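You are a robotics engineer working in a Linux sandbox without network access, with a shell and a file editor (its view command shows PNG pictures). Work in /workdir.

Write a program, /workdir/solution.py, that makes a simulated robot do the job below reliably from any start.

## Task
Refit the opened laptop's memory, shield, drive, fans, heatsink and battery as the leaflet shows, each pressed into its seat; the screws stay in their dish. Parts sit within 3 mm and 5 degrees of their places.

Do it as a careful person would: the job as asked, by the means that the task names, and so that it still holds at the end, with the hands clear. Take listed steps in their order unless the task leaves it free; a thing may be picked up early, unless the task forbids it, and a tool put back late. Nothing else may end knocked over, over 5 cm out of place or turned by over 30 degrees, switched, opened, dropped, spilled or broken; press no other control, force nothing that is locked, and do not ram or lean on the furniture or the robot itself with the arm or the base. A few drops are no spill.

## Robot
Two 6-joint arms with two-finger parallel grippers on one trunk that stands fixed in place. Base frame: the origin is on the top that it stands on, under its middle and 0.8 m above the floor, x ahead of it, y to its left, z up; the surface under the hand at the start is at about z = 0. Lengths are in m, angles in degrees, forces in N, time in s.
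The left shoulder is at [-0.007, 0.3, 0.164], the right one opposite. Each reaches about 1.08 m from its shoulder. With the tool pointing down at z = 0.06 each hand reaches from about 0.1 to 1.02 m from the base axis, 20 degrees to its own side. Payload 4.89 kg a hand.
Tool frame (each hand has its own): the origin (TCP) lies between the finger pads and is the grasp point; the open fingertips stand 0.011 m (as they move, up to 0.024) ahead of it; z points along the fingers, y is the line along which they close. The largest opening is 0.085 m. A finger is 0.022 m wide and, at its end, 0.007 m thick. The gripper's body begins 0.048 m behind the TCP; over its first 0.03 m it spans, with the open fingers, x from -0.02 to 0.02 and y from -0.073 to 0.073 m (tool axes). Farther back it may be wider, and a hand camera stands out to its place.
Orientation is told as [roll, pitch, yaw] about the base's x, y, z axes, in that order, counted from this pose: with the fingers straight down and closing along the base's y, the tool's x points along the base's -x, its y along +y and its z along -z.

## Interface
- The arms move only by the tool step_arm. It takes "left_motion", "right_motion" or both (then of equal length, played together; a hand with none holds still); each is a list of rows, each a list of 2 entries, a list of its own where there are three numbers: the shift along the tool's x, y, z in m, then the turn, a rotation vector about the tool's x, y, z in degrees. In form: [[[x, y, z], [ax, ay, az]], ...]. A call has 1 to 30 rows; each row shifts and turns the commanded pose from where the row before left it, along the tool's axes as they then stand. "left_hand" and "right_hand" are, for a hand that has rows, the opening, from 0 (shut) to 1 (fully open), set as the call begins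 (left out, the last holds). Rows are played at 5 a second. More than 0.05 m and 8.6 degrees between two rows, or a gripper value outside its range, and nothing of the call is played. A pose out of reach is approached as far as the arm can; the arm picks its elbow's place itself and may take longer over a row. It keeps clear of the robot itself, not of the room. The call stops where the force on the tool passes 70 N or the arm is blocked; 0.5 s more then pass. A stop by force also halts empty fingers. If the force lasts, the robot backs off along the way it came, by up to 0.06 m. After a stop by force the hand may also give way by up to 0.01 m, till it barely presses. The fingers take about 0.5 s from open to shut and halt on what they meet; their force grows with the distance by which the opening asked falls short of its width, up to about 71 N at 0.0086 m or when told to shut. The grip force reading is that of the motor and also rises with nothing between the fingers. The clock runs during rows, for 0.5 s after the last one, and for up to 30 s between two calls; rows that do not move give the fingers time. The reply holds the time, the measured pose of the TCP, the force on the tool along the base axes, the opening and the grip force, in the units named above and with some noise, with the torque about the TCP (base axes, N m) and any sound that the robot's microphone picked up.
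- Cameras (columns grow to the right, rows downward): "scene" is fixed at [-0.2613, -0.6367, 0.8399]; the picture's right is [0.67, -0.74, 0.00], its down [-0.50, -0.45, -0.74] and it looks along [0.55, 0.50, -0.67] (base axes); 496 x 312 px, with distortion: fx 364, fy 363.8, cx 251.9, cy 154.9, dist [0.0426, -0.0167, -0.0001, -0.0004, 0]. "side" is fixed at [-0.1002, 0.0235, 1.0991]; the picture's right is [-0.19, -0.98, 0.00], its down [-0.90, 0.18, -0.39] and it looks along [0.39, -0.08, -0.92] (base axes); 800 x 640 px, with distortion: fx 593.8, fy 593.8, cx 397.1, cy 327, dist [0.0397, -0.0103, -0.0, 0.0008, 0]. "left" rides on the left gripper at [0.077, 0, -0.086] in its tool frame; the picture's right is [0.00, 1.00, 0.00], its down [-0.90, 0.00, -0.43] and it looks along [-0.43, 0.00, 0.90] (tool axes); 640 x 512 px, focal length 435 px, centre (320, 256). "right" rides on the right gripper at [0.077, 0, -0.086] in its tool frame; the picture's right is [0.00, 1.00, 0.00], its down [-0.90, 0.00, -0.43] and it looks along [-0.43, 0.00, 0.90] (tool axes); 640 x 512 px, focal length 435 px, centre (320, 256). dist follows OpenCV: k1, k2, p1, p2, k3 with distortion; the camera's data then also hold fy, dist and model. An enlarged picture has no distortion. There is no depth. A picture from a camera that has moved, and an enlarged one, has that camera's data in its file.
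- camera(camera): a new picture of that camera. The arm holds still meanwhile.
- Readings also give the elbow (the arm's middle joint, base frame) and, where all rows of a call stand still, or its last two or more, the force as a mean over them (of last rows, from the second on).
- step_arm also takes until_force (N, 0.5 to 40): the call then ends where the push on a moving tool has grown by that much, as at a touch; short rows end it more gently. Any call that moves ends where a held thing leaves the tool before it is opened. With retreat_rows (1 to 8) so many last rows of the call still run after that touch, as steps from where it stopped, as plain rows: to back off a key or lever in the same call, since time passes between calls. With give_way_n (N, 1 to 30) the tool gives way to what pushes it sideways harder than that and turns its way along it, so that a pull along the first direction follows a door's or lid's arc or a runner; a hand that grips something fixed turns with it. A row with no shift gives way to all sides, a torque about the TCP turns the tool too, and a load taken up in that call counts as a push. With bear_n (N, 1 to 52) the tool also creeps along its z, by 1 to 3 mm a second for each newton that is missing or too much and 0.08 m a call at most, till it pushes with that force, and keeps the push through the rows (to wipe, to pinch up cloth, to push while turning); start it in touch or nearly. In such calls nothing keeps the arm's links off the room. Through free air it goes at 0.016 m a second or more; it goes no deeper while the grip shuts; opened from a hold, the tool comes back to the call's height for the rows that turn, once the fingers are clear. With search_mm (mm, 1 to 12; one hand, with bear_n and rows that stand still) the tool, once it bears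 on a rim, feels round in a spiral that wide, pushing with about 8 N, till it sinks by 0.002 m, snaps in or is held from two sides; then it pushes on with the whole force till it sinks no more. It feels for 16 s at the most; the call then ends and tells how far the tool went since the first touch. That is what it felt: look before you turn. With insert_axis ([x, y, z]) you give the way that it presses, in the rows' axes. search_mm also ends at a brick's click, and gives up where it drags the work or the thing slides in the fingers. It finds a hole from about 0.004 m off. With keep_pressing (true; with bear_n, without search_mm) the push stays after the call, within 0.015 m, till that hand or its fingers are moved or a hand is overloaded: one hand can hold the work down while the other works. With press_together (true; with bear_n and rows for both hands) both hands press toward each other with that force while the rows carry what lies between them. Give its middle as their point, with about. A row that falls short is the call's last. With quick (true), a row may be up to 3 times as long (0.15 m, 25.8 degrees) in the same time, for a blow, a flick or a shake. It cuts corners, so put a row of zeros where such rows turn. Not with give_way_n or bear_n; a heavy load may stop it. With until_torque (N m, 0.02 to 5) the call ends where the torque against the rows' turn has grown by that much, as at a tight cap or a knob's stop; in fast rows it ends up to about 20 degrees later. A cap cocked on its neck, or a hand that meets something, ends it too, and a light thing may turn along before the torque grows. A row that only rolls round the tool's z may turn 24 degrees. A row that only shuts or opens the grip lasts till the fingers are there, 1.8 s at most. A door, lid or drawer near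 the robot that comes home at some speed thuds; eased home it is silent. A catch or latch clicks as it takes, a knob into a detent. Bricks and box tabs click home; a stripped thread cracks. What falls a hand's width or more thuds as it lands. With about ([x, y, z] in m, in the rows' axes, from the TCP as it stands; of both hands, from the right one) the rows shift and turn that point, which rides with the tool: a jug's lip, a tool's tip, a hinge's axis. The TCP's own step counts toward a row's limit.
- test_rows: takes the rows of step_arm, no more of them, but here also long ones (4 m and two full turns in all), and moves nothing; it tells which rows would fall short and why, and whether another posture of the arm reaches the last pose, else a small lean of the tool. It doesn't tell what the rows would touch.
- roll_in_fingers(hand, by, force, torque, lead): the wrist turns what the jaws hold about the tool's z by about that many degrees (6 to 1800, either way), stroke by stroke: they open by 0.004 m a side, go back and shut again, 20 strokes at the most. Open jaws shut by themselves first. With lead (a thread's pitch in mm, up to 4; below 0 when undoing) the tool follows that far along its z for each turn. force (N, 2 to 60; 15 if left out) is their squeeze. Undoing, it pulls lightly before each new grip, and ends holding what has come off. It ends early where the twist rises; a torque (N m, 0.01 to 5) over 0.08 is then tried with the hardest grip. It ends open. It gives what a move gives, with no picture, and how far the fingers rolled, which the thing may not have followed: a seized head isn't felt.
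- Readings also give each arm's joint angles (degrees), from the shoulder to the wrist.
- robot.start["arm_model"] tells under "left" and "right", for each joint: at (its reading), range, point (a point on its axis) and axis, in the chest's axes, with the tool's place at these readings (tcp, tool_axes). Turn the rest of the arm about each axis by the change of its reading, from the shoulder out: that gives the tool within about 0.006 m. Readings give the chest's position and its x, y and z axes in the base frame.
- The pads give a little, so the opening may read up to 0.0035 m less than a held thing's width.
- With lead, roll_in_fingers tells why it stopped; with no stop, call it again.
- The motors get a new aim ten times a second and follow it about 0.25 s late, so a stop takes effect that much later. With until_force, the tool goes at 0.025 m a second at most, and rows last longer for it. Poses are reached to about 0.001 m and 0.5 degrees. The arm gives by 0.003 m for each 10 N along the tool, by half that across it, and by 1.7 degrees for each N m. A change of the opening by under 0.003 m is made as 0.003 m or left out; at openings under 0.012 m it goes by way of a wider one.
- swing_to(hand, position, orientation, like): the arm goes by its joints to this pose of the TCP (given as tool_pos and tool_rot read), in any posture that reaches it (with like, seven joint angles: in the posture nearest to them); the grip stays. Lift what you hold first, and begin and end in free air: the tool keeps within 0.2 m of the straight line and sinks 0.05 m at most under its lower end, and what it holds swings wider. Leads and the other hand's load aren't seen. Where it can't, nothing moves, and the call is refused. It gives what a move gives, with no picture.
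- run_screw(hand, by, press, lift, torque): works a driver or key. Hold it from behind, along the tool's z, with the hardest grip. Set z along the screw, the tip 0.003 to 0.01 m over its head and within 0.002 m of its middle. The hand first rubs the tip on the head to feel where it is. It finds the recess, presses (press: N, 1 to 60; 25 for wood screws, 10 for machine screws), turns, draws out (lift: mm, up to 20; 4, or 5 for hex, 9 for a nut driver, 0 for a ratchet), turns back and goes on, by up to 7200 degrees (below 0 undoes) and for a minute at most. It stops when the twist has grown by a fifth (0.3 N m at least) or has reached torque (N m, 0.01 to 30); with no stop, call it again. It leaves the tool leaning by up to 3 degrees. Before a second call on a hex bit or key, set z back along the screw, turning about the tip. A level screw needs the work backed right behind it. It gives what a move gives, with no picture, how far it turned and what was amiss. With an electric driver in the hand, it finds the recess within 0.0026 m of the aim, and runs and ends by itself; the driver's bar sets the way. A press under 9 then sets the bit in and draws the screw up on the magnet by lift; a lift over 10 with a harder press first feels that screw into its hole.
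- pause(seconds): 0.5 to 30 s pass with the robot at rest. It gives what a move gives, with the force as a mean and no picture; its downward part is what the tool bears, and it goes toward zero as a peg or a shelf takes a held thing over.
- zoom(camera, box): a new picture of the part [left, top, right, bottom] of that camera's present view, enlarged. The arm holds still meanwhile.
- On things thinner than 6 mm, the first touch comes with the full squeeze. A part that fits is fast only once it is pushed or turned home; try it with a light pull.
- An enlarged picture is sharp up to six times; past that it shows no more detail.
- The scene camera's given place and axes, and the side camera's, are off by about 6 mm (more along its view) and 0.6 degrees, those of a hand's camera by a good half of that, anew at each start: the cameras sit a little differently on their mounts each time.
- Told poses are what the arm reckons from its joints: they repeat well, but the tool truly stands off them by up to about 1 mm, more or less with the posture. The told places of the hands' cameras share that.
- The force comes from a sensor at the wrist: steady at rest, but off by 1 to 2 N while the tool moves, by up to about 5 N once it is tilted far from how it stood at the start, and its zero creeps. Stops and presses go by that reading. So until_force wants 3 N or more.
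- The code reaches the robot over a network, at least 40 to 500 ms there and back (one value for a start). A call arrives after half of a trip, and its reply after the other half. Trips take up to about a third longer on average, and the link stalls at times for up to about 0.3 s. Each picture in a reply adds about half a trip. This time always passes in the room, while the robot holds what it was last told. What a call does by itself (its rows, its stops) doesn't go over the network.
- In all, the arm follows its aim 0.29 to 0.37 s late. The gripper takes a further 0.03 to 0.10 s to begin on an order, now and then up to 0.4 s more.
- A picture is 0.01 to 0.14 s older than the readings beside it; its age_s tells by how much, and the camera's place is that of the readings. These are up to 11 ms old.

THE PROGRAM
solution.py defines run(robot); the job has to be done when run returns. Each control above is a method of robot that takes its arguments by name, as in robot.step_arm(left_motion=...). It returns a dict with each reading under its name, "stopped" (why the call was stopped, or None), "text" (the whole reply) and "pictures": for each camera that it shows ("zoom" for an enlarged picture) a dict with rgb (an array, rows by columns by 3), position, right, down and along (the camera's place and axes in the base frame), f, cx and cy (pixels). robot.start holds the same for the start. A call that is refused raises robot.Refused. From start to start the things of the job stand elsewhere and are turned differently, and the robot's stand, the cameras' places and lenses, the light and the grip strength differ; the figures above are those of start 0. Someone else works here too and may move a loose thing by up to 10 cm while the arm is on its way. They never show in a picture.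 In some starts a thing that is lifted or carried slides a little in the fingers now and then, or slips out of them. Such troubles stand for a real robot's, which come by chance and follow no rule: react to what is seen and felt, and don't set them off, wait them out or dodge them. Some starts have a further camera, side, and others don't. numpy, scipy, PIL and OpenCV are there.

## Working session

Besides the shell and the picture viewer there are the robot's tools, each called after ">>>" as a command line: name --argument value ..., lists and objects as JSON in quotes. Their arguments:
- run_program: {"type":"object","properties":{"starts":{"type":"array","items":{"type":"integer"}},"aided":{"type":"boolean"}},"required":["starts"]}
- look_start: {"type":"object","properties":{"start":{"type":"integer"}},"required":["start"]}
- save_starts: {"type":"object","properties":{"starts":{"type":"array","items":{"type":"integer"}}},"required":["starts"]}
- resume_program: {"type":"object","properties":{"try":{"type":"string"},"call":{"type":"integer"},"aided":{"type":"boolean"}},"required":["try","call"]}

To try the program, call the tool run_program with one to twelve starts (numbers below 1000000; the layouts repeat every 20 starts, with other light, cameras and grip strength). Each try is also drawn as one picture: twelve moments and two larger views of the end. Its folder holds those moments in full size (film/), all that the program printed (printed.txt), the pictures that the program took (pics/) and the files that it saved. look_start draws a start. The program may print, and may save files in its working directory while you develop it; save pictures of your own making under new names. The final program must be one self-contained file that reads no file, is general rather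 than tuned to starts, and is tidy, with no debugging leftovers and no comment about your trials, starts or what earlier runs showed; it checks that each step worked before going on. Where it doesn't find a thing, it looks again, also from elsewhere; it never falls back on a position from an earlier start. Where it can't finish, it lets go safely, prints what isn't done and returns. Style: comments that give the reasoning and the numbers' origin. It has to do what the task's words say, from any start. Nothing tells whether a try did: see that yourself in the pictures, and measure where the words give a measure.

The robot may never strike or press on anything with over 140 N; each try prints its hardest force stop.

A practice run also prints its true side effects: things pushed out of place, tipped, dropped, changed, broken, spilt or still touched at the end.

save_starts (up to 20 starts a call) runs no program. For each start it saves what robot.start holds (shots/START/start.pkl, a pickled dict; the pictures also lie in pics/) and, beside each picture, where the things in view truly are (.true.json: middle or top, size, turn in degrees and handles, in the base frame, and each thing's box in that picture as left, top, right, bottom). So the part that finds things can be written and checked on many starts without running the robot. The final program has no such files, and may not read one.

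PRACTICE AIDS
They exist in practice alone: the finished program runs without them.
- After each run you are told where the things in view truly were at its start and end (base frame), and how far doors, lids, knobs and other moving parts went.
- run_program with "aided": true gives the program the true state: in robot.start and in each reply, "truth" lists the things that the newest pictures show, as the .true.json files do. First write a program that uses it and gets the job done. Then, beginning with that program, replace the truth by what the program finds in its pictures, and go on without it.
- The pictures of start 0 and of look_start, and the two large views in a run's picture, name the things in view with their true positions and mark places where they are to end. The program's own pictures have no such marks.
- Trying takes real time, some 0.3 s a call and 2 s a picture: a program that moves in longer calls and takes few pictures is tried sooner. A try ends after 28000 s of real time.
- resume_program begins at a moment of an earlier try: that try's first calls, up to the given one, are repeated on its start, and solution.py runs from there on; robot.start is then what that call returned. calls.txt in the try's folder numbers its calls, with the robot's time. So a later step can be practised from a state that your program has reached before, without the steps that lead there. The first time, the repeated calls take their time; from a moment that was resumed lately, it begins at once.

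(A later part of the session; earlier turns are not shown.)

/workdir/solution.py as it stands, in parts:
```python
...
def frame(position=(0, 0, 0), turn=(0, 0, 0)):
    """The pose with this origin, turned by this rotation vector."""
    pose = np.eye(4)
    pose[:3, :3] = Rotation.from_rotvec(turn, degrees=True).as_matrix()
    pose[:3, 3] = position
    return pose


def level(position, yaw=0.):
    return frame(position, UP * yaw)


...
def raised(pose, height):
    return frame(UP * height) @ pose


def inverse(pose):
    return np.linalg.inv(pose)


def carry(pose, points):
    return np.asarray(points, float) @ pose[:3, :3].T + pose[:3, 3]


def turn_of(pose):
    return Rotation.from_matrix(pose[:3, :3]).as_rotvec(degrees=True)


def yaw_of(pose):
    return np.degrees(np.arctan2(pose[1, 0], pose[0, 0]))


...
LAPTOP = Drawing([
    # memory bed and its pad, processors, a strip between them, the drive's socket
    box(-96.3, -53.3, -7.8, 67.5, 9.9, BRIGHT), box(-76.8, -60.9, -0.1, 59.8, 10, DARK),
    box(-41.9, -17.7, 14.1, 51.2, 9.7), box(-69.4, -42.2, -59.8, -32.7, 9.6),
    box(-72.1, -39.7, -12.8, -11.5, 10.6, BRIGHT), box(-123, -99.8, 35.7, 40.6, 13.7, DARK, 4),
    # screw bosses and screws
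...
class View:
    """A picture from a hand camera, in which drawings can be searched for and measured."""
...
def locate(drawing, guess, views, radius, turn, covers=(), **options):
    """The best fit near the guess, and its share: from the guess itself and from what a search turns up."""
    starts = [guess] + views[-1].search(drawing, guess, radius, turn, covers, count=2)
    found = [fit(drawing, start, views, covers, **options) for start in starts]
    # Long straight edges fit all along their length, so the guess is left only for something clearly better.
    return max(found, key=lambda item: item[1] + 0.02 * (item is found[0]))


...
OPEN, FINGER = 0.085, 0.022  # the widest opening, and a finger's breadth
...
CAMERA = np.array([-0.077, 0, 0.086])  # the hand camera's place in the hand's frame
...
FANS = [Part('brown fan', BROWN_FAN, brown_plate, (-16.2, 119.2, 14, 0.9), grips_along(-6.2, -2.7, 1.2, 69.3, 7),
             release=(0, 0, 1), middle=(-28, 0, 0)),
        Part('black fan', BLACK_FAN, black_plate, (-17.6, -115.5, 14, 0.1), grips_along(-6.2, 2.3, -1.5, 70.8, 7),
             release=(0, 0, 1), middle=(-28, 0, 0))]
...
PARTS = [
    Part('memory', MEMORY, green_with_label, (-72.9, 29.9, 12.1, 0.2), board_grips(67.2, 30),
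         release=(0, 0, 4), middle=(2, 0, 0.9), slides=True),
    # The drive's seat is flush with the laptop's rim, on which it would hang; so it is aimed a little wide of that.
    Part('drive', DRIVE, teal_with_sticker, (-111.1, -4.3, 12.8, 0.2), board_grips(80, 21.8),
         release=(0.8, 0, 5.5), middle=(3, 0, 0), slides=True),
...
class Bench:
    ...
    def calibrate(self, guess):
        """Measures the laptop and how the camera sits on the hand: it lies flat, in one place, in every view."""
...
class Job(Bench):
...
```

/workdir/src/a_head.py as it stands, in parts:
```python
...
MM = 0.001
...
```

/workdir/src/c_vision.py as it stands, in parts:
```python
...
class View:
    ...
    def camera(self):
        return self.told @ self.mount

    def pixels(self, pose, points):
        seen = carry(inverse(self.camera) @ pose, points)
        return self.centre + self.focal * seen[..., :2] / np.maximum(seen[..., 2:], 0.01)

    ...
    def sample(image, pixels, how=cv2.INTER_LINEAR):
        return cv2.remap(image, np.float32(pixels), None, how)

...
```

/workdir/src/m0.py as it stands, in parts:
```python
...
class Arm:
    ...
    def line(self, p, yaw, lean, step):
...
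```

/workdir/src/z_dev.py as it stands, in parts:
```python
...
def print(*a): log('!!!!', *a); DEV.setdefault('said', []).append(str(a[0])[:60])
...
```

View /workdir/runs/111_start63/film.png

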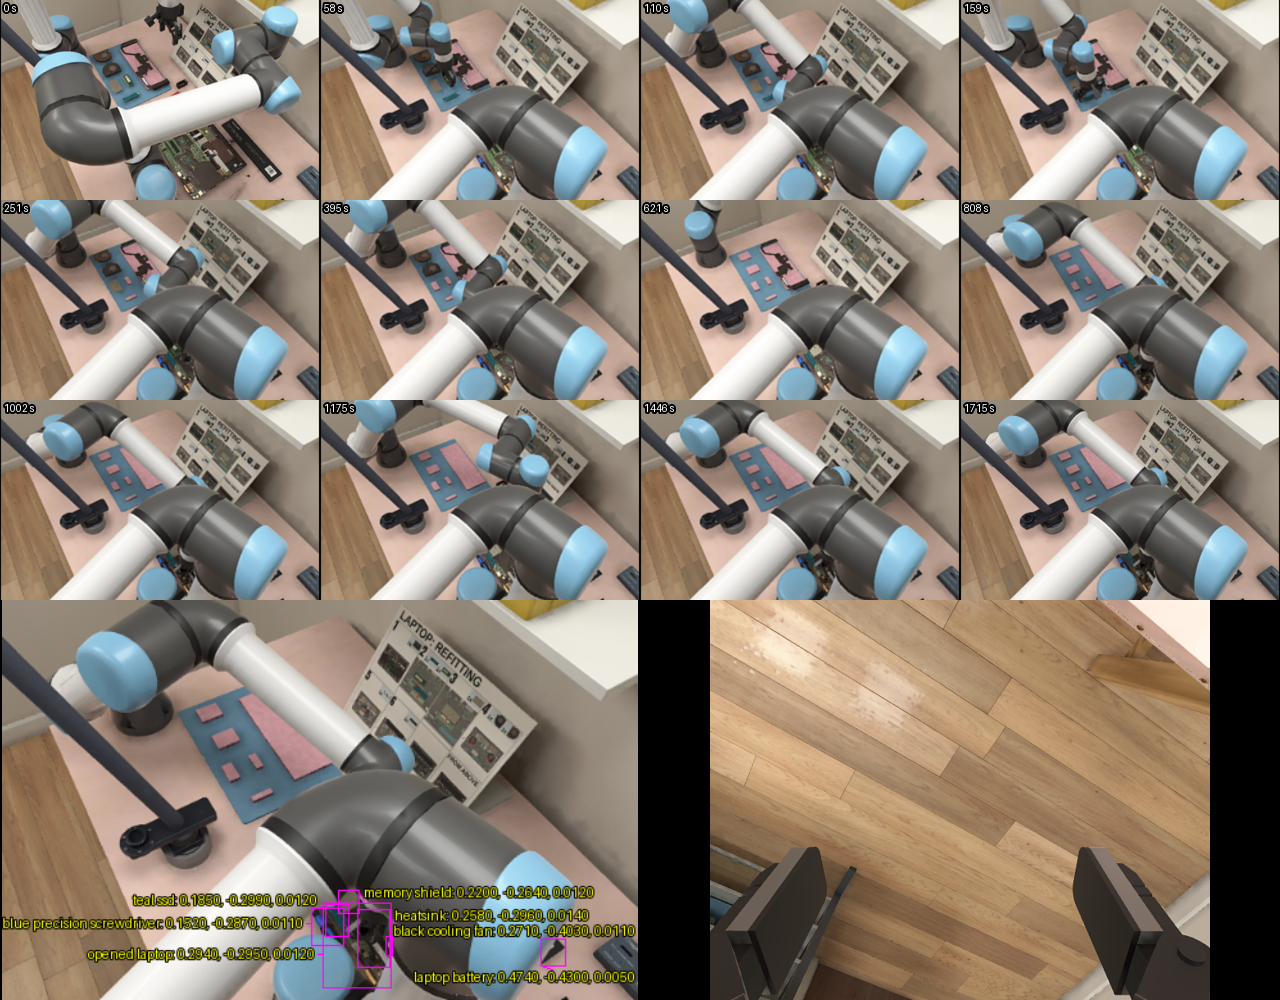

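```bash
cd /workdir && ls runs/111_start63/pics | grep png | tr '\n' ' ' | cut -c1-600; cp solution.py fin.py; cat > off.py <<'EOF'
# off.py RUN_START : heatsink and fan states from the pictures of a run without a log
import sys,glob,json,types,re
from PIL import Image
from fin import *
np.set_printoptions(precision=1,suppress=True,linewidth=170)
BY={p.name:p for p in PARTS}; H=BY['heatsink']
CAM=np.eye(4); CAM[:3,:3]=Rotation.from_matrix(np.array([[0,1,0],[0.9,0,0.43],[0.43,0,-0.9]]).T).as_matrix(); CAM[:3,3]=CAMERA
def load(run):
    r=run.split('_'); d='/workdir/runs/%03d_start%s'%(int(r[0]),r[1])
    fs=sorted((f for f in glob.glob(d+'/pics/*.json') if '000_' not in f),key=lambda f:int(f.split('/')[-1].split('_')[0]))
    calls=[l.split() for l in open(d+'/calls.txt')]; cams=[int(c[0]) for c in calls if c[3]=='camera']
    out=[]
    for f,n in zip(fs,cams):
        j=json.load(open(f)); told=frame(j['position'],Rotation.from_matrix(np.stack([j['right'],j['down'],j['along']],1)).as_rotvec(degrees=True))
        out.append(dict(n=n,t=float(calls[n-1][1]),file=f[:-4]+'png',j=j,hand=told@inverse(CAM),arm='left' if 'left' in f else 'right'))
    return out
def view(s,mount):
    return View({**s['j'],'rgb':np.array(Image.open(s['file']).convert('RGB'))},mount,s['hand'],OPEN)
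def calib(S,guess,name):
    st=pickle.load(open('shots/0/start.pkl','rb')); job=Job(types.SimpleNamespace(start=st)); job.arm=job.arms[name=='right']
    it=iter(S); job.look_from=lambda pose: view(next(it),job.arm.mount)
    ok=job.calibrate(guess); return ok,job.arm.mount,job.laptop
import pickle
def one(a):
    run,lap,first=a; S=load(run); out=['== '+run]
    for i in range(1,5):
        ok,mount,L=calib(S[i:],level(lap),'left')
        if ok: break
    out.append(str((ok,i)))
    last=first
    for a,b in zip(S,S[1:]):
        if a['n']<first or a['arm']!='left' or b['arm']!='left' or min(a['hand'][2,3],b['hand'][2,3])<0.12 or b['n']-a['n']>3: continue
        vs=[view(a,mount),view(b,mount)]
        L2,sh=locate(LAPTOP,L,vs,0.012,3,[(p.drawing,L@p.seat) for p in PARTS[:6]],play=(0.0007,0.15),whole=0.08)
        if sh<0.45: out.append('%d no laptop %.2f'%(a['n'],sh)); continue
        L=L2; res=[]
        for p in FANS:
            T,sh=locate(p.drawing,L@p.seat,vs,0.002,3,play=(0.0005,0.5)); o=inverse(L@p.seat)@T
            res.append('(%4.1f %4.1f %4.1f)'%(o[0,3]*1000,o[1,3]*1000,yaw_of(o)))
        T,sh=locate(H.drawing,raised(L@H.seat,0.001),vs,0.015,8,play=(0.006,3)); o=inverse(L@H.seat)@T
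        (rx,ry,rz),(lx,ly,lz)=(carry(o,H.ends)-H.ends)*1000
        out.append('%4d +%3d %s [y%4.1f Lx%4.1f z%4.1f Rx%4.1f z%4.1f p%4.1f] %.2f lap %s %.1f'%(a['n'],a['n']-last,' '.join(res),o[1,3]*1000,lx,lz,rx,rz,turn_of(o)[1],sh,L[:2,3]*1000,yaw_of(L))); last=a['n']
    return '\n'.join(out)
if __name__=='__main__':
    import multiprocessing as mp
    with mp.Pool(2) as p: print('\n'.join(p.map(one,[('111_63',(0.3,-0.3,0),330),('111_62',(0.3,0.3,0),600),('111_64',(0.3,-0.3,0),750)])))
EOF
time python3 off.py
```

```text
000_left.png 000_right.png 000_scene.png 000_side.png 010_left.png 013_left.png 015_left.png 018_left.png 021_left.png 023_left.png 026_left.png 029_left.png 042_left.png 046_left.png 049_left.png 057_left.png 064_left.png 067_left.png 089_left.png 092_left.png 094_left.png 097_left.png 100_left.png 113_left.png 117_left.png 121_left.png 127_left.png 134_left.png 136_left.png 149_left.png 151_left.png 170_left.png 172_left.png 174_left.png 176_left.png 180_left.png 189_left.png 195_left.png 197_left.png 200_left.png 202_left.png 205_left.png 217_left.png 219_left.png 223_left.png 232_left.png 
== 111_63
(True, 1)
359 no laptop 0.00
 398 + 68 (-0.1 -0.4  0.1) (-0.3 -0.0 -0.2) [y-0.1 Lx 0.8 z 4.7 Rx-0.7 z 0.5 p-0.7] 0.63 lap [ 299.6 -299.2] 0.1
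 408 + 10 (-0.1 -0.4  0.0) (-0.3  0.0 -0.2) [y-0.1 Lx 0.8 z 4.6 Rx-0.7 z 0.5 p-0.6] 0.62 lap [ 299.6 -299.2] 0.1
 425 + 17 (-0.0 -0.4  0.6) (-0.4  0.1 -0.1) [y-0.0 Lx-0.5 z 4.2 Rx-0.2 z 0.7 p-0.5] 0.60 lap [ 298.3 -299.4] 0.2
 435 + 10 (-0.1 -0.4  0.5) (-0.3 -0.0 -0.1) [y-0.1 Lx-0.5 z 4.2 Rx-0.1 z 0.4 p-0.5] 0.63 lap [ 298.3 -299.4] 0.2
 454 + 19 (-0.1 -0.4  0.0) (-0.3 -0.2  0.1) [y-0.4 Lx-0.7 z 3.5 Rx 0.1 z 0.3 p 0.0] 0.62 lap [ 297.8 -299.8] 0.3
 465 + 11 (-0.1 -0.4  0.0) (-0.3 -0.1 -0.0) [y-0.4 Lx-0.6 z 3.3 Rx 0.2 z 0.5 p-0.0] 0.62 lap [ 298.1 -299.7] 0.3
 481 + 16 (-0.3 -0.5  0.1) (-0.3  0.0 -0.1) [y-0.2 Lx 0.6 z 4.1 Rx-1.0 z 0.6 p-0.6] 0.61 lap [ 297.6 -299.5] 0.3
 491 + 10 (-0.3 -0.6  0.1) (-0.3 -0.0 -0.1) [y-0.2 Lx 0.6 z 4.0 Rx-0.8 z 0.6 p-0.5] 0.62 lap [ 297.7 -299.4] 0.3
 510 + 19 (-0.2 -0.6 -0.0) (-0.3 -0.1 -0.1) [y-0.4 Lx-0.0 z 3.4 Rx-0.5 z 0.5 p-0.3] 0.64 lap [ 297.7 -299.1] 0.3
 524 + 14 (-0.3 -0.6 -0.1) (-0.3 -0.2  0.0) [y-0.6 Lx-0.1 z 3.1 Rx-0.5 z 0.4 p-0.0] 0.63 lap [ 297.6 -298.9] 0.3
 541 + 17 (-0.3 -0.5  0.1) (-0.6 -0.1 -0.4) [y-0.3 Lx-0.6 z 3.5 Rx-0.1 z 0.8 p-0.3] 0.60 lap [ 297.6 -298.2] 0.2
 551 + 10 (-0.3 -0.7 -0.1) (-0.6 -0.1 -0.4) [y-0.5 Lx-0.4 z 2.6 Rx-0.2 z 0.7 p 0.1] 0.59 lap [ 297.6 -298.2] 0.2
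 570 + 19 (-0.3 -0.8 -0.4) (-0.6 -0.2 -0.4) [y-0.6 Lx-0.3 z 2.8 Rx-0.2 z 0.5 p 0.2] 0.62 lap [ 297.8 -297.1] 0.1
 584 + 14 (-0.3 -0.7 -0.5) (-0.6 -0.3 -0.4) [y-0.6 Lx-0.8 z 3.9 Rx-0.1 z 0.5 p-0.3] 0.61 lap [ 297.8 -297. ] 0.1
 599 + 15 (-0.2 -0.7 -0.7) (-0.6 -0.2 -0.4) [y-0.6 Lx-0.4 z 2.7 Rx-0.3 z 0.6 p 0.1] 0.61 lap [ 297.9 -295.8] 0.1
 613 + 14 (-0.3 -0.7 -0.6) (-0.6 -0.3 -0.4) [y-0.6 Lx-0.8 z 3.8 Rx-0.1 z 0.5 p-0.1] 0.60 lap [ 297.8 -296. ] 0.0
 629 + 16 (-0.5 -0.6 -0.2) (-0.6 -0.1 -0.4) [y-0.4 Lx-0.0 z 3.3 Rx-0.3 z 0.7 p-0.1] 0.59 lap [ 297.7 -295.8] 0.1
 639 + 10 (-0.5 -0.6 -0.3) (-0.6 -0.2 -0.4) [y-0.6 Lx-0.1 z 2.8 Rx-0.6 z 0.6 p 0.2] 0.62 lap [ 297.6 -295.8] 0.1
 658 + 19 (-0.4 -0.9 -0.6) (-0.7 -0.1 -0.4) [y-0.4 Lx 0.0 z 3.4 Rx-0.5 z 0.6 p-0.2] 0.63 lap [ 297.9 -294.9] 0.0
 670 + 12 (-0.4 -0.9 -0.6) (-0.6 -0.2 -0.4) [y-0.5 Lx 0.2 z 3.0 Rx-0.6 z 0.5 p 0.1] 0.62 lap [ 297.9 -295.1] 0.1
 686 + 16 (-0.4 -0.5 -0.1) (-0.6 -0.3 -0.4) [y-0.4 Lx-0.6 z 3.7 Rx-0.2 z 0.5 p-0.4] 0.65 lap [ 297.8 -295.1] 0.1
 697 + 11 (-0.4 -0.5 -0.2) (-0.7 -0.3 -0.5) [y-0.6 Lx-0.4 z 2.9 Rx-0.3 z 0.5 p 0.0] 0.61 lap [ 297.5 -295.1] 0.1
 713 + 16 (-0.3 -0.4 -0.1) (-0.7 -0.2 -0.4) [y-0.5 Lx-0.3 z 3.5 Rx-0.3 z 0.6 p-0.3] 0.62 lap [ 297.2 -295.1] 0.2
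 724 + 11 (-0.3 -0.7 -0.4) (-0.6 -0.2 -0.4) [y-0.6 Lx 0.1 z 2.6 Rx-0.6 z 0.5 p 0.3] 0.62 lap [ 297.2 -295.1] 0.2
 743 + 19 (-0.3 -0.5 -0.1) (-0.3 -0.1 -0.5) [y-0.4 Lx-0.3 z 3.4 Rx-0.2 z 0.3 p-0.1] 0.63 lap [ 297.1 -294.7] 0.2
 757 + 14 (-0.3 -0.4 -0.2) (-0.4 -0.2 -0.6) [y-0.5 Lx-0.4 z 3.5 Rx-0.3 z 0.4 p-0.2] 0.64 lap [ 297.1 -294.6] 0.2
 774 + 17 (-0.3 -0.8 -0.2) (-0.3 -0.1 -0.6) [y-0.3 Lx 2.4 z 4.4 Rx-1.3 z 0.0 p 0.2] 0.62 lap [ 296.5 -294.6] 0.4
 793 + 19 (-0.3 -0.7 -0.0) (-0.3 -0.1 -0.3) [y-0.4 Lx 0.2 z 3.4 Rx-0.4 z 0.5 p-0.2] 0.64 lap [ 296.3 -294.4] 0.4
 807 + 14 (-0.2 -0.5  0.1) (-0.4 -0.2 -0.4) [y-0.6 Lx-0.1 z 3.3 Rx-0.7 z 0.4 p-0.1] 0.64 lap [ 296.3 -294.3] 0.4
== 111_62
(True, 1)
602 no laptop 0.00
657 no laptop 0.00
 691 + 91 (-0.1 -0.3 -0.0) (-0.4  0.0  0.2) [y-0.4 Lx 0.2 z 4.6 Rx 0.0 z 0.1 p-0.3] 0.61 lap [303.2 301.4] 0.7
 701 + 10 (-0.1 -0.2 -0.0) (-0.4 -0.1  0.2) [y-0.4 Lx 0.0 z 4.8 Rx 0.1 z 0.1 p-0.3] 0.62 lap [303.1 301.4] 0.7
 719 + 18 (-0.1 -0.3  0.2) (-0.4 -0.0  0.2) [y-0.4 Lx-0.7 z 4.1 Rx 0.0 z-0.0 p 0.0] 0.61 lap [302.8 302. ] 0.7
 730 + 11 (-0.1 -0.3  0.0) (-0.4 -0.0  0.3) [y-0.4 Lx-0.7 z 4.0 Rx 0.3 z-0.0 p 0.2] 0.61 lap [302.6 301.9] 0.7
 746 + 16 (-0.3 -0.4  0.0) (-0.4 -0.1  0.3) [y-0.4 Lx-1.0 z 4.3 Rx 0.3 z-0.1 p-0.1] 0.64 lap [302.5 302.8] 0.8
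 759 + 13 (-0.3 -0.5 -0.0) (-0.4 -0.1  0.3) [y-0.5 Lx-1.0 z 3.7 Rx 0.4 z-0.1 p 0.1] 0.62 lap [302.5 302.8] 0.8
 775 + 16 (-0.4 -0.5  0.0) (-0.3 -0.1  0.4) [y-0.4 Lx-1.3 z 4.2 Rx 0.5 z-0.1 p-0.1] 0.62 lap [302.6 303.5] 0.8
 785 + 10 (-0.3 -0.6 -0.1) (-0.3 -0.0  0.4) [y-0.5 Lx-1.3 z 3.6 Rx 0.8 z-0.0 p 0.3] 0.60 lap [302.4 303.6] 0.8
 803 + 18 (-0.3 -0.4 -0.0) (-0.3 -0.0  0.4) [y-0.4 Lx-1.2 z 4.0 Rx 0.6 z-0.0 p 0.1] 0.63 lap [302.5 304.2] 0.9
 817 + 14 (-0.3 -0.5 -0.1) (-0.3 -0.2  0.4) [y-0.7 Lx-1.0 z 3.9 Rx 0.6 z-0.1 p 0.2] 0.61 lap [302.5 304.6] 0.9
 833 + 16 (-0.4 -0.5 -0.2) (-0.3 -0.1  0.4) [y-0.4 Lx-1.3 z 4.2 Rx 0.8 z 0.0 p-0.1] 0.61 lap [302.4 305.8] 1.0
 843 + 10 (-0.4 -0.5 -0.0) (-0.2 -0.1  0.1) [y-0.6 Lx-1.2 z 3.6 Rx 0.5 z 0.2 p-0.1] 0.62 lap [302.3 305.7] 1.0
 862 + 19 (-0.4 -0.5  0.0) ( 0.3 -0.1  0.3) [y-0.4 Lx-1.5 z 4.1 Rx 0.9 z 0.3 p-0.1] 0.61 lap [302.2 306.7] 1.1
 872 + 10 (-0.3 -0.6 -0.0) ( 0.2 -0.1  0.3) [y-0.6 Lx-1.3 z 3.9 Rx 0.7 z 0.2 p-0.1] 0.60 lap [302.1 306.6] 1.1
 888 + 16 (-0.2 -0.4  0.1) (-0.1 -0.1 -0.0) [y-0.5 Lx-0.8 z 3.9 Rx 0.5 z 0.2 p 0.0] 0.60 lap [302.3 307.3] 1.0
 898 + 10 (-0.2 -0.5 -0.0) (-0.1 -0.1  0.0) [y-0.5 Lx-0.9 z 3.5 Rx 0.4 z 0.4 p 0.1] 0.59 lap [302.2 307.5] 1.0
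 917 + 19 (-0.5 -0.7 -0.2) (-0.3 -0.1  0.0) [y-0.3 Lx-1.3 z 4.1 Rx 0.5 z 0.2 p-0.2] 0.59 lap [301.9 308. ] 1.1
 931 + 14 (-0.4 -0.6 -0.1) (-0.3 -0.2 -0.1) [y-0.6 Lx-1.2 z 4.0 Rx 0.4 z 0.2 p-0.1] 0.61 lap [302.  307.9] 1.1
 948 + 17 (-0.3 -0.5  0.3) (-0.2 -0.2 -0.1) [y-0.4 Lx-1.3 z 4.4 Rx 0.6 z 0.3 p-0.5] 0.58 lap [301.5 308.2] 1.2
 962 + 14 (-0.3 -0.4  0.1) (-0.2 -0.2 -0.1) [y-0.7 Lx-0.9 z 4.2 Rx 0.3 z 0.1 p-0.1] 0.59 lap [301.7 308.1] 1.2
 978 + 16 (-0.2 -0.4 -0.1) (-0.2 -0.2 -0.1) [y-0.5 Lx-0.8 z 4.4 Rx 0.1 z 0.2 p-0.1] 0.61 lap [301.6 308.4] 1.2
 992 + 14 (-0.1 -0.2  0.4) (-0.2 -0.2 -0.1) [y-0.7 Lx-0.8 z 4.1 Rx 0.2 z 0.3 p-0.0] 0.57 lap [301.7 308.4] 1.2
1011 + 19 (-0.3 -0.4  0.2) (-0.2 -0.2 -0.0) [y-0.5 Lx-0.9 z 4.2 Rx 0.2 z 0.4 p-0.1] 0.60 lap [301.2 308.8] 1.3
1025 + 14 (-0.3 -0.4  0.0) (-0.2 -0.1 -0.1) [y-0.6 Lx-0.8 z 3.7 Rx 0.3 z 0.3 p-0.1] 0.59 lap [301.1 308.7] 1.3
1041 + 16 (-0.4 -0.6 -0.2) (-0.2 -0.2 -0.3) [y-0.6 Lx-0.3 z 4.3 Rx-0.2 z-0.0 p-0.4] 0.58 lap [300.8 309.1] 1.5
1051 + 10 (-0.4 -0.6 -0.3) (-0.3 -0.1 -0.1) [y-0.7 Lx 0.0 z 3.2 Rx-0.5 z 0.3 p 0.2] 0.58 lap [300.7 308.9] 1.5
1070 + 19 (-0.2 -0.3  0.6) (-0.2 -0.2 -0.3) [y-0.5 Lx-0.9 z 4.4 Rx 0.4 z-0.1 p-0.3] 0.55 lap [300.6 309.1] 1.5
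1084 + 14 (-0.2 -0.3  0.2) (-0.2 -0.1 -0.2) [y-0.6 Lx-0.8 z 3.6 Rx 0.3 z 0.3 p 0.2] 0.57 lap [300.5 309.2] 1.5
1103 + 19 (-0.2 -0.4  0.2) (-0.2 -0.1 -0.4) [y-0.4 Lx-0.4 z 3.7 Rx-0.1 z 0.4 p 0.2] 0.57 lap [300.4 309.5] 1.5
== 111_64
(True, 1)
 753 +  3 (-0.1 -0.7 -1.0) (-0.2  0.0 -0.0) [y-0.5 Lx-0.1 z 4.0 Rx-0.1 z 0.4 p 0.3] 0.65 lap [ 299.9 -296.8] 0.3
 767 + 14 (-0.1 -0.8 -1.0) (-0.2  0.0  0.1) [y-0.5 Lx-0.1 z 4.0 Rx-0.3 z 0.5 p 0.4] 0.65 lap [ 299.9 -297. ] 0.3
 787 + 20 (-0.3 -0.8 -0.4) (-0.2  0.0  0.0) [y-0.4 Lx 0.1 z 3.1 Rx-0.3 z 0.5 p 0.3] 0.67 lap [ 299.6 -296.8] 0.3
 801 + 14 (-0.3 -0.8 -0.5) (-0.2  0.1  0.0) [y-0.6 Lx-0.2 z 3.9 Rx-0.3 z 0.4 p 0.2] 0.65 lap [ 299.4 -296.7] 0.3
 820 + 19 (-0.3 -0.5  0.3) (-0.1  0.0 -0.6) [y 0.4 Lx-1.3 z 3.7 Rx-1.3 z 4.4 p-0.9] 0.64 lap [ 299.7 -296.6] 0.3
 852 + 32 (-0.1 -0.9 -0.3) (-0.3 -0.0 -0.3) [y-0.5 Lx 0.9 z 2.9 Rx-0.8 z 0.4 p 0.2] 0.67 lap [ 299.7 -296.7] 0.3
 863 + 11 (-0.1 -0.9 -0.4) (-0.3  0.0 -0.4) [y-0.6 Lx 0.9 z 2.6 Rx-0.7 z 0.5 p 0.2] 0.67 lap [ 299.7 -296.6] 0.3
 880 + 17 (-0.3 -0.7  0.2) (-0.2  0.1 -0.4) [y 0.1 Lx-1.4 z 3.0 Rx-1.4 z 4.5 p-0.7] 0.66 lap [ 299.7 -296.3] 0.3
 912 + 32 (-0.1 -0.7 -1.1) (-0.4  0.1 -1.2) [y-0.5 Lx 1.1 z 4.1 Rx-1.3 z 0.5 p-0.1] 0.67 lap [ 299.7 -304.1] 0.4
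 926 + 14 (-0.1 -0.9 -1.1) (-0.4  0.1 -1.4) [y-0.5 Lx 1.2 z 3.4 Rx-1.3 z 0.8 p-0.1] 0.66 lap [ 299.7 -304. ] 0.4
 944 + 18 (-0.3 -0.7 -0.0) (-0.3  0.0 -1.2) [y-0.3 Lx 0.5 z 3.1 Rx-0.8 z 0.5 p-0.1] 0.68 lap [ 299.2 -303.7] 0.3
 958 + 14 (-0.2 -0.8 -0.5) (-0.2 -0.1 -1.1) [y-0.7 Lx 0.7 z 2.4 Rx-0.9 z 0.4 p 0.2] 0.66 lap [ 299.2 -303.7] 0.3
 974 + 16 (-0.2 -0.9 -0.6) (-0.1 -0.0 -1.1) [y-0.5 Lx 1.6 z 3.0 Rx-1.2 z 0.4 p 0.4] 0.66 lap [ 299.1 -302.7] 0.3
 988 + 14 (-0.2 -0.9 -0.8) (-0.3  0.1 -1.3) [y-0.5 Lx 1.7 z 2.4 Rx-1.3 z 0.7 p 0.2] 0.66 lap [ 299.3 -302.9] 0.3
1007 + 19 (-0.4 -0.6  0.2) (-0.3  0.0 -1.5) [y 0.0 Lx-1.4 z 3.1 Rx-0.8 z 4.7 p-0.8] 0.66 lap [ 299.1 -302.5] 0.3
1035 + 28 ( 0.0 -1.2 -1.1) (-0.3  0.1 -1.6) [y-0.5 Lx 1.6 z 2.7 Rx-1.2 z 0.5 p 0.0] 0.65 lap [ 298.6 -302.7] 0.2
1402 +367 (-0.0 -0.7 -1.5) (-0.3  0.1 -1.7) [y-0.5 Lx 0.9 z 4.3 Rx-1.3 z 0.5 p-0.0] 0.67 lap [ 298.7 -302.7] 0.2
1421 + 19 (-0.0 -0.5 -0.7) (-0.4  0.1 -1.6) [y-0.3 Lx 0.0 z 4.2 Rx-0.5 z 0.7 p-0.1] 0.65 lap [ 298.4 -302. ] 0.1
1435 + 14 (-0.1 -0.5 -0.7) (-0.3 -0.0 -1.6) [y-0.4 Lx-0.0 z 4.3 Rx-0.6 z 0.5 p-0.2] 0.66 lap [ 298.5 -302. ] 0.1
1451 + 16 (-0.4 -0.5 -0.0) (-0.3 -0.1 -1.5) [y-0.1 Lx-1.5 z 3.3 Rx-0.5 z 4.7 p-1.1] 0.68 lap [ 298.5 -301.9] 0.1
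1483 + 32 (-0.1 -0.6 -0.1) (-0.1  0.3 -2.1) [y-0.3 Lx-0.1 z 3.5 Rx 0.2 z 0.5 p 0.2] 0.68 lap [ 298.4 -301.9] 0.1
1493 + 10 (-0.1 -0.8 -0.5) (-0.2  0.3 -2.2) [y-0.6 Lx-0.7 z 3.6 Rx-0.3 z 0.5 p-0.3] 0.67 lap [ 298.5 -301.9] 0.2
1512 + 19 (-0.4 -0.7  0.1) (-0.2  0.0 -1.7) [y-0.0 Lx-1.4 z 3.1 Rx-1.1 z 4.6 p-0.7] 0.65 lap [ 298.4 -301.6] 0.2
1544 + 32 (-0.2 -1.0 -1.1) (-0.3  0.0 -1.9) [y-0.5 Lx 1.3 z 3.7 Rx-1.2 z 0.5 p 0.0] 0.66 lap [ 298.2 -301.8] 0.1
1554 + 10 (-0.2 -1.0 -1.1) (-0.3  0.1 -2.0) [y-0.6 Lx 1.1 z 3.6 Rx-1.2 z 0.7 p-0.1] 0.67 lap [ 298.2 -301.7] 0.1
1573 + 19 (-0.1 -0.5  0.2) (-0.1  0.0 -1.5) [y-0.1 Lx-1.0 z 3.9 Rx-0.6 z 4.5 p-0.7] 0.63 lap [ 297.8 -301.9] 0.1
real	1m30.782s
user	2m16.875s
sys	0m2.050s
```

```bash
cd /workdir && cat > off2.py <<'EOF'
from off import *
import multiprocessing as mp
def first(run):
    S=load(run)
    # the first look at the heatsink: the last stretch of left-arm pictures
    left=[s for s in S if s['arm']=='left']; k=max([i for i in range(1,len(S)) if S[i]['arm']=='left' and S[i-1]['arm']=='right'] or [0])
    return S[k]['n']
if __name__=='__main__':
    runs=['111_%d'%s for s in (60,61,65,66,67,68,69)]
    with mp.Pool(2) as p: print('\n'.join(p.map(one,[(r,(0.3,-0.3,0),first(r)) for r in runs]+[('111_64',(0.3,-0.3,0),600)][:0])))
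EOF
python3 off2.py; python3 - <<'EOF'
from off import *
S=load('111_63'); print([(s['n'],s['file'][-14:]) for s in S if 350<s['n']<430])
EOF
```

```text
== 111_60
(True, 1)
309 no laptop 0.00
 340 + 52 (-0.1 -0.4 -0.2) (-0.3 -0.0  0.9) [y 0.9 Lx-1.8 z 2.3 Rx-0.8 z 5.2 p 0.1] 0.58 lap [ 299.3 -297.8] 0.3
 369 + 29 ( 0.2 -0.9 -1.3) (-0.2  0.1  0.9) [y-0.3 Lx-0.4 z 1.7 Rx 0.5 z 0.3 p 0.1] 0.62 lap [ 300.2 -299.4] 0.5
 384 + 15 ( 0.2 -0.8 -1.3) (-0.2  0.1  0.8) [y 0.0 Lx-0.2 z 0.1 Rx 0.2 z-0.7 p 0.0] 0.62 lap [ 300.1 -299.4] 0.5
 386 +  2 (-0.1 -1.2 -1.2) (-0.5  0.1  0.7) [y 0.1 Lx-0.4 z 0.1 Rx 0.5 z-1.0 p-0.3] 0.61 lap [ 300.2 -299.3] 0.5
388 no laptop 0.00
 390 +  4 ( 0.5 -0.2 -1.0) ( 0.0  0.0  0.0) [y 0.9 Lx-0.5 z 3.4 Rx 0.2 z-0.3 p 0.1] 0.61 lap [ 300.9 -300.1] 0.5
== 111_61
(True, 1)
301 no laptop 0.00
 355 + 75 ( 0.0 -0.1 -0.4) (-0.4 -0.2 -0.0) [y-0.3 Lx-0.6 z 1.8 Rx 0.0 z 0.2 p 0.0] 0.61 lap [ 300.6 -298.5] 0.1
 369 + 14 (-0.0 -0.4 -0.4) (-0.3 -0.1 -0.1) [y-0.0 Lx-0.1 z 0.4 Rx 0.2 z-0.9 p 0.0] 0.62 lap [ 300.6 -298.4] 0.1
 371 +  2 (-0.1 -0.7 -0.4) (-0.5 -0.1 -0.2) [y 0.1 Lx-1.5 z 3.0 Rx 0.4 z-1.0 p-0.1] 0.58 lap [ 300.6 -298.5] 0.1
373 no laptop 0.00
 375 +  4 ( 0.3 -0.0 -0.5) ( 0.0  0.0 -0.0) [y 0.9 Lx-0.6 z 4.5 Rx 0.2 z-0.7 p-0.4] 0.63 lap [ 300.1 -298.8] 0.1
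== 111_65
(True, 1)
345 no laptop 0.00
 380 + 88 ( 0.1 -0.2  0.5) (-0.2 -0.2  0.2) [y 0.8 Lx-3.4 z 5.5 Rx-0.9 z 5.8 p-0.7] 0.63 lap [ 298.9 -299.8] -0.1
 397 + 17 ( 0.3 -0.5 -1.0) (-0.1 -0.2  0.9) [y-0.5 Lx-0.9 z 4.1 Rx 0.0 z 0.7 p-0.3] 0.68 lap [ 299.  -299.2] -0.2
 408 + 11 ( 0.1 -0.8 -1.5) (-0.1 -0.1  0.7) [y-0.6 Lx-0.7 z 3.4 Rx 0.2 z 0.4 p-0.3] 0.68 lap [ 299.1 -299.2] -0.2
 427 + 19 ( 0.1 -0.8 -1.4) (-0.4 -0.4 -0.0) [y 0.2 Lx 0.3 z 2.6 Rx-0.9 z 0.5 p 0.4] 0.66 lap [ 298.9 -299.1] -0.2
 503 + 76 (-0.0 -0.1 -1.7) (-0.5 -0.6  0.0) [y-0.2 Lx-0.0 z 0.9 Rx-0.3 z-0.5 p-0.2] 0.67 lap [ 299.  -299.1] -0.2
 505 +  2 (-0.1 -0.5 -1.4) (-0.5 -0.2 -0.0) [y-0.0 Lx 0.1 z 0.2 Rx 0.2 z-1.1 p-0.5] 0.66 lap [ 298.9 -299.5] -0.2
507 no laptop 0.00
 509 +  4 ( 0.2 -0.2 -1.4) ( 0.0  0.0  0.0) [y 0.4 Lx 0.3 z 2.7 Rx-0.7 z-0.5 p-0.2] 0.74 lap [ 299.3 -299.3] -0.2
== 111_66
(True, 1)
320 no laptop 0.00
 348 + 28 ( 1.0  1.2 -2.5) ( 2.7  0.7  2.1) [y-0.2 Lx 0.0 z-2.1 Rx 1.1 z-0.3 p 0.1] 0.15 lap [ 299.2 -298.1] 0.2
405 no laptop 0.00
 438 + 90 (-0.0 -0.3 -0.3) (-0.3 -0.1 -0.2) [y 0.5 Lx-3.9 z 2.5 Rx-0.8 z 5.3 p 0.0] 0.61 lap [ 299.3 -297.9] 0.1
 455 + 17 (-0.1 -0.3 -0.2) (-0.3 -0.1 -0.1) [y 0.5 Lx-4.7 z 2.5 Rx-0.4 z 5.1 p-0.0] 0.61 lap [ 299.4 -297.6] 0.1
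 474 + 19 (-0.1 -0.4 -0.2) (-0.3 -0.1 -0.1) [y 0.5 Lx-4.2 z 2.4 Rx-0.3 z 5.1 p 0.0] 0.60 lap [ 299.4 -297.2] 0.1
 491 + 17 (-0.0 -0.3 -0.3) (-0.3 -0.2 -0.1) [y 0.6 Lx-3.2 z 2.6 Rx-0.3 z 5.1 p-0.1] 0.61 lap [ 299.7 -296.6] 0.0
 509 + 18 (-0.1 -0.4 -0.3) (-0.2 -0.0 -0.1) [y 0.8 Lx-2.6 z 2.3 Rx-0.7 z 5.0 p 0.3] 0.58 lap [ 299.7 -296. ] -0.0
 541 + 32 ( 0.0 -0.3 -0.6) (-0.3 -0.2  0.1) [y-0.4 Lx-0.1 z 1.8 Rx 0.4 z 0.2 p 0.2] 0.62 lap [ 299.8 -295.9] 0.0
 562 + 21 (-0.1 -0.4 -0.6) (-0.3 -0.0  0.1) [y 0.1 Lx-1.1 z 3.1 Rx 0.3 z-0.7 p-0.1] 0.63 lap [ 300.  -296.1] -0.0
== 111_67
(True, 1)
310 no laptop 0.00
 344 + 58 ( 0.0 -1.0 -1.4) (-0.4 -0.0  0.1) [y-0.5 Lx-0.5 z 3.3 Rx 0.1 z 0.4 p-0.1] 0.67 lap [ 299.2 -299. ] 0.2
 355 + 11 ( 0.1 -0.9 -1.4) (-0.3 -0.0  0.1) [y-0.4 Lx-0.6 z 3.3 Rx 0.1 z 0.6 p 0.0] 0.68 lap [ 299.3 -299. ] 0.2
 372 + 17 ( 0.1 -0.8 -1.4) (-0.8 -0.1 -0.6) [y 0.1 Lx-4.2 z 2.4 Rx 0.4 z 5.0 p 0.0] 0.63 lap [ 299.3 -298.8] 0.2
 391 + 19 ( 0.1 -1.0 -1.4) (-0.7  0.0 -0.7) [y 1.0 Lx-1.6 z 2.0 Rx-0.2 z 5.0 p 0.2] 0.59 lap [ 299.2 -298.5] 0.2
 419 + 28 (-0.2 -0.6 -2.0) (-0.6 -0.0 -0.7) [y-0.5 Lx-0.3 z 6.5 Rx 1.6 z 1.3 p 3.6] 0.57 lap [ 299.3 -298.8] 0.1
 433 + 14 (-0.1 -0.4 -1.9) (-0.7 -0.1 -0.4) [y-0.1 Lx-0.4 z 4.2 Rx-0.4 z 0.3 p-0.1] 0.65 lap [ 299.4 -298.5] 0.1
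 451 + 18 (-0.1 -0.6 -1.9) (-0.7  0.0 -0.6) [y 0.6 Lx-4.1 z 2.3 Rx-0.2 z 5.0 p 0.1] 0.62 lap [ 299.4 -298.4] 0.1
 467 + 16 (-0.2 -0.5 -1.9) (-0.7  0.1 -0.7) [y 1.0 Lx-1.9 z 2.1 Rx-0.4 z 5.2 p 0.3] 0.60 lap [ 299.5 -298. ] 0.1
 496 + 29 (-0.0 -0.8 -1.5) (-0.1 -0.1  0.4) [y-0.4 Lx-0.5 z 1.6 Rx 0.4 z 0.5 p 0.1] 0.64 lap [ 300.1 -297. ] 0.2
 538 + 42 (-0.1 -0.5 -1.4) (-0.3  0.1  0.2) [y 0.0 Lx-0.5 z 0.1 Rx 0.4 z-0.6 p-0.0] 0.66 lap [ 300.  -297.1] 0.2
 540 +  2 (-0.1 -0.6 -1.2) (-0.4 -0.0  0.2) [y 0.0 Lx-0.4 z-0.0 Rx 0.8 z-1.2 p-0.5] 0.64 lap [ 300.1 -296.9] 0.2
542 no laptop 0.00
 544 +  4 (-0.1 -0.3 -1.1) (-0.0 -0.0  0.0) [y 0.3 Lx-0.3 z 3.5 Rx 0.2 z-2.1 p-0.2] 0.70 lap [ 300.6 -297. ] 0.2
== 111_68
(True, 1)
311 no laptop 0.00
 357 + 66 (-0.3 -0.7 -1.3) (-0.2  0.1  0.3) [y 0.1 Lx 0.5 z 4.9 Rx-0.0 z 0.1 p 0.1] 0.61 lap [ 299.7 -298.4] -0.2
 367 + 10 (-0.3 -0.6 -1.3) (-0.2  0.0  0.3) [y 0.1 Lx 0.4 z 5.0 Rx-0.1 z 0.1 p-0.2] 0.62 lap [ 299.6 -298.4] -0.2
 387 + 20 (-0.3 -0.8 -1.4) (-0.3  0.5 -0.9) [y 0.7 Lx-3.7 z 3.0 Rx-0.7 z 4.5 p-0.4] 0.58 lap [ 299.6 -298.3] -0.2
 406 + 19 (-0.3 -0.7 -1.4) (-0.2  0.5 -0.7) [y 0.8 Lx-2.3 z 2.1 Rx-0.1 z 4.8 p 0.4] 0.57 lap [ 299.6 -298.4] -0.2
 438 + 32 (-0.3 -0.6 -1.4) (-0.3  0.4 -0.5) [y-0.0 Lx-0.7 z 3.1 Rx 0.2 z 0.1 p 0.6] 0.62 lap [ 299.7 -298.9] -0.2
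 461 + 23 (-0.3 -0.6 -1.3) (-0.3  0.4 -0.4) [y 0.0 Lx-0.2 z 0.3 Rx 0.2 z-0.8 p 0.2] 0.63 lap [ 300. -299.] -0.2
 463 +  2 (-0.4 -0.9 -1.3) (-0.5  0.3 -0.4) [y-0.0 Lx-0.4 z 0.2 Rx 0.6 z-1.1 p-0.3] 0.62 lap [ 299.9 -298.8] -0.2
465 no laptop 0.00
 467 +  4 (-0.2 -0.2 -1.1) (-0.0  0.0  0.0) [y 1.0 Lx-0.5 z 5.0 Rx 0.4 z-1.2 p-0.3] 0.68 lap [ 298.3 -299. ] -0.2
== 111_69
(True, 1)
391 no laptop 0.00
 438 + 68 (-0.1 -0.4 -0.0) (-0.2 -0.1 -0.2) [y 0.8 Lx-1.8 z 2.4 Rx 0.3 z 5.2 p 0.0] 0.63 lap [ 301.  -298.8] 0.1
 470 + 32 (-0.1 -0.6 -0.4) (-0.1  0.2 -0.2) [y-0.5 Lx-2.8 z 2.4 Rx 6.1 z 0.5 p 0.1] 0.65 lap [ 301.4 -298.3] 0.1
 489 + 19 ( 0.1 -0.9 -1.3) (-0.4 -0.0 -1.7) [y-0.3 Lx-0.0 z 1.5 Rx-0.1 z 0.5 p 0.2] 0.65 lap [ 301.6 -297.4] -0.0
 771 +282 (-0.0 -0.3 -1.6) (-0.1  0.2 -1.6) [y-0.0 Lx-0.1 z 0.3 Rx 0.1 z-0.7 p-0.0] 0.66 lap [ 301.6 -297.3] -0.1
[(355, 's/402_left.png'), (357, 's/404_left.png'), (359, 's/406_left.png'), (361, 's/408_left.png'), (364, 's/412_left.png'), (372, 's/420_left.png'), (375, 's/423_left.png'), (379, 's/427_left.png'), (381, 's/429_left.png'), (383, 's/431_left.png'), (391, 's/440_left.png'), (398, 's/447_left.png'), (400, 's/449_left.png'), (408, 's/458_left.png'), (410, 's/460_left.png'), (413, 's/463_left.png'), (419, 's/469_left.png'), (425, 's/476_left.png'), (427, 's/478_left.png')]
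```

```bash
cd /workdir && cat > orth.py <<'EOF'
from off import *
def ortho(v,L,x0,x1,y0,y1,z,k=8):
    xs=np.arange(x1,x0,-1/k); ys=np.arange(y1,y0,-1/k)
    g=np.stack(np.broadcast_arrays(xs[:,None],ys[None],z),-1)*MM
    im=v.sample(v.raw,v.pixels(L,g),cv2.INTER_CUBIC); im=np.uint8(255*np.clip(im/255,0,1)**0.6)[...,::-1].copy()
    for x in range(int(np.ceil(x0/10))*10,int(x1),10): cv2.putText(im,str(x),(2,int((x1-x)*k)+4),0,0.4,(0,255,255),1); cv2.line(im,(28,int((x1-x)*k)),(36,int((x1-x)*k)),(0,255,255))
    for y in range(int(np.ceil(y0/10))*10,int(y1),10): cv2.putText(im,str(y),(int((y1-y)*k)-12,12),0,0.4,(0,255,255),1); cv2.line(im,(int((y1-y)*k),14),(int((y1-y)*k),22),(0,255,255))
    return im
if __name__=='__main__':
    S=load('111_63'); ok,mount,L=calib(S[1:],level((0.3,-0.3,0)),'left'); ims=[]
    for n in (14,359,398,400):
        s=min(S,key=lambda s:abs(s['n']-n)); 
        if n==359: s=[s for s in S if 290<s['n']<355][-3]
        v=view(s,mount); v.raw=np.array(Image.open(s['file']).convert('RGB')).astype(np.float32)
        L2=locate(LAPTOP,L,[v],0.012,3,[],play=(0.0007,0.15),whole=0.08)[0]
        ims.append(ortho(v,L2,-95,40,130,190,14,6)); print(s['n'],carry(inverse(L2),v.camera[:3,3])*1000)
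    cv2.imwrite('v/a.png',np.hstack(ims))
EOF
python3 orth.py
```

```text
14 [-15.5  -7.2 260.1]
324 [ -73.8 -104.4  130.4]
398 [-83.8  17.  295.8]
400 [-151.   -57.3  271.2]
```

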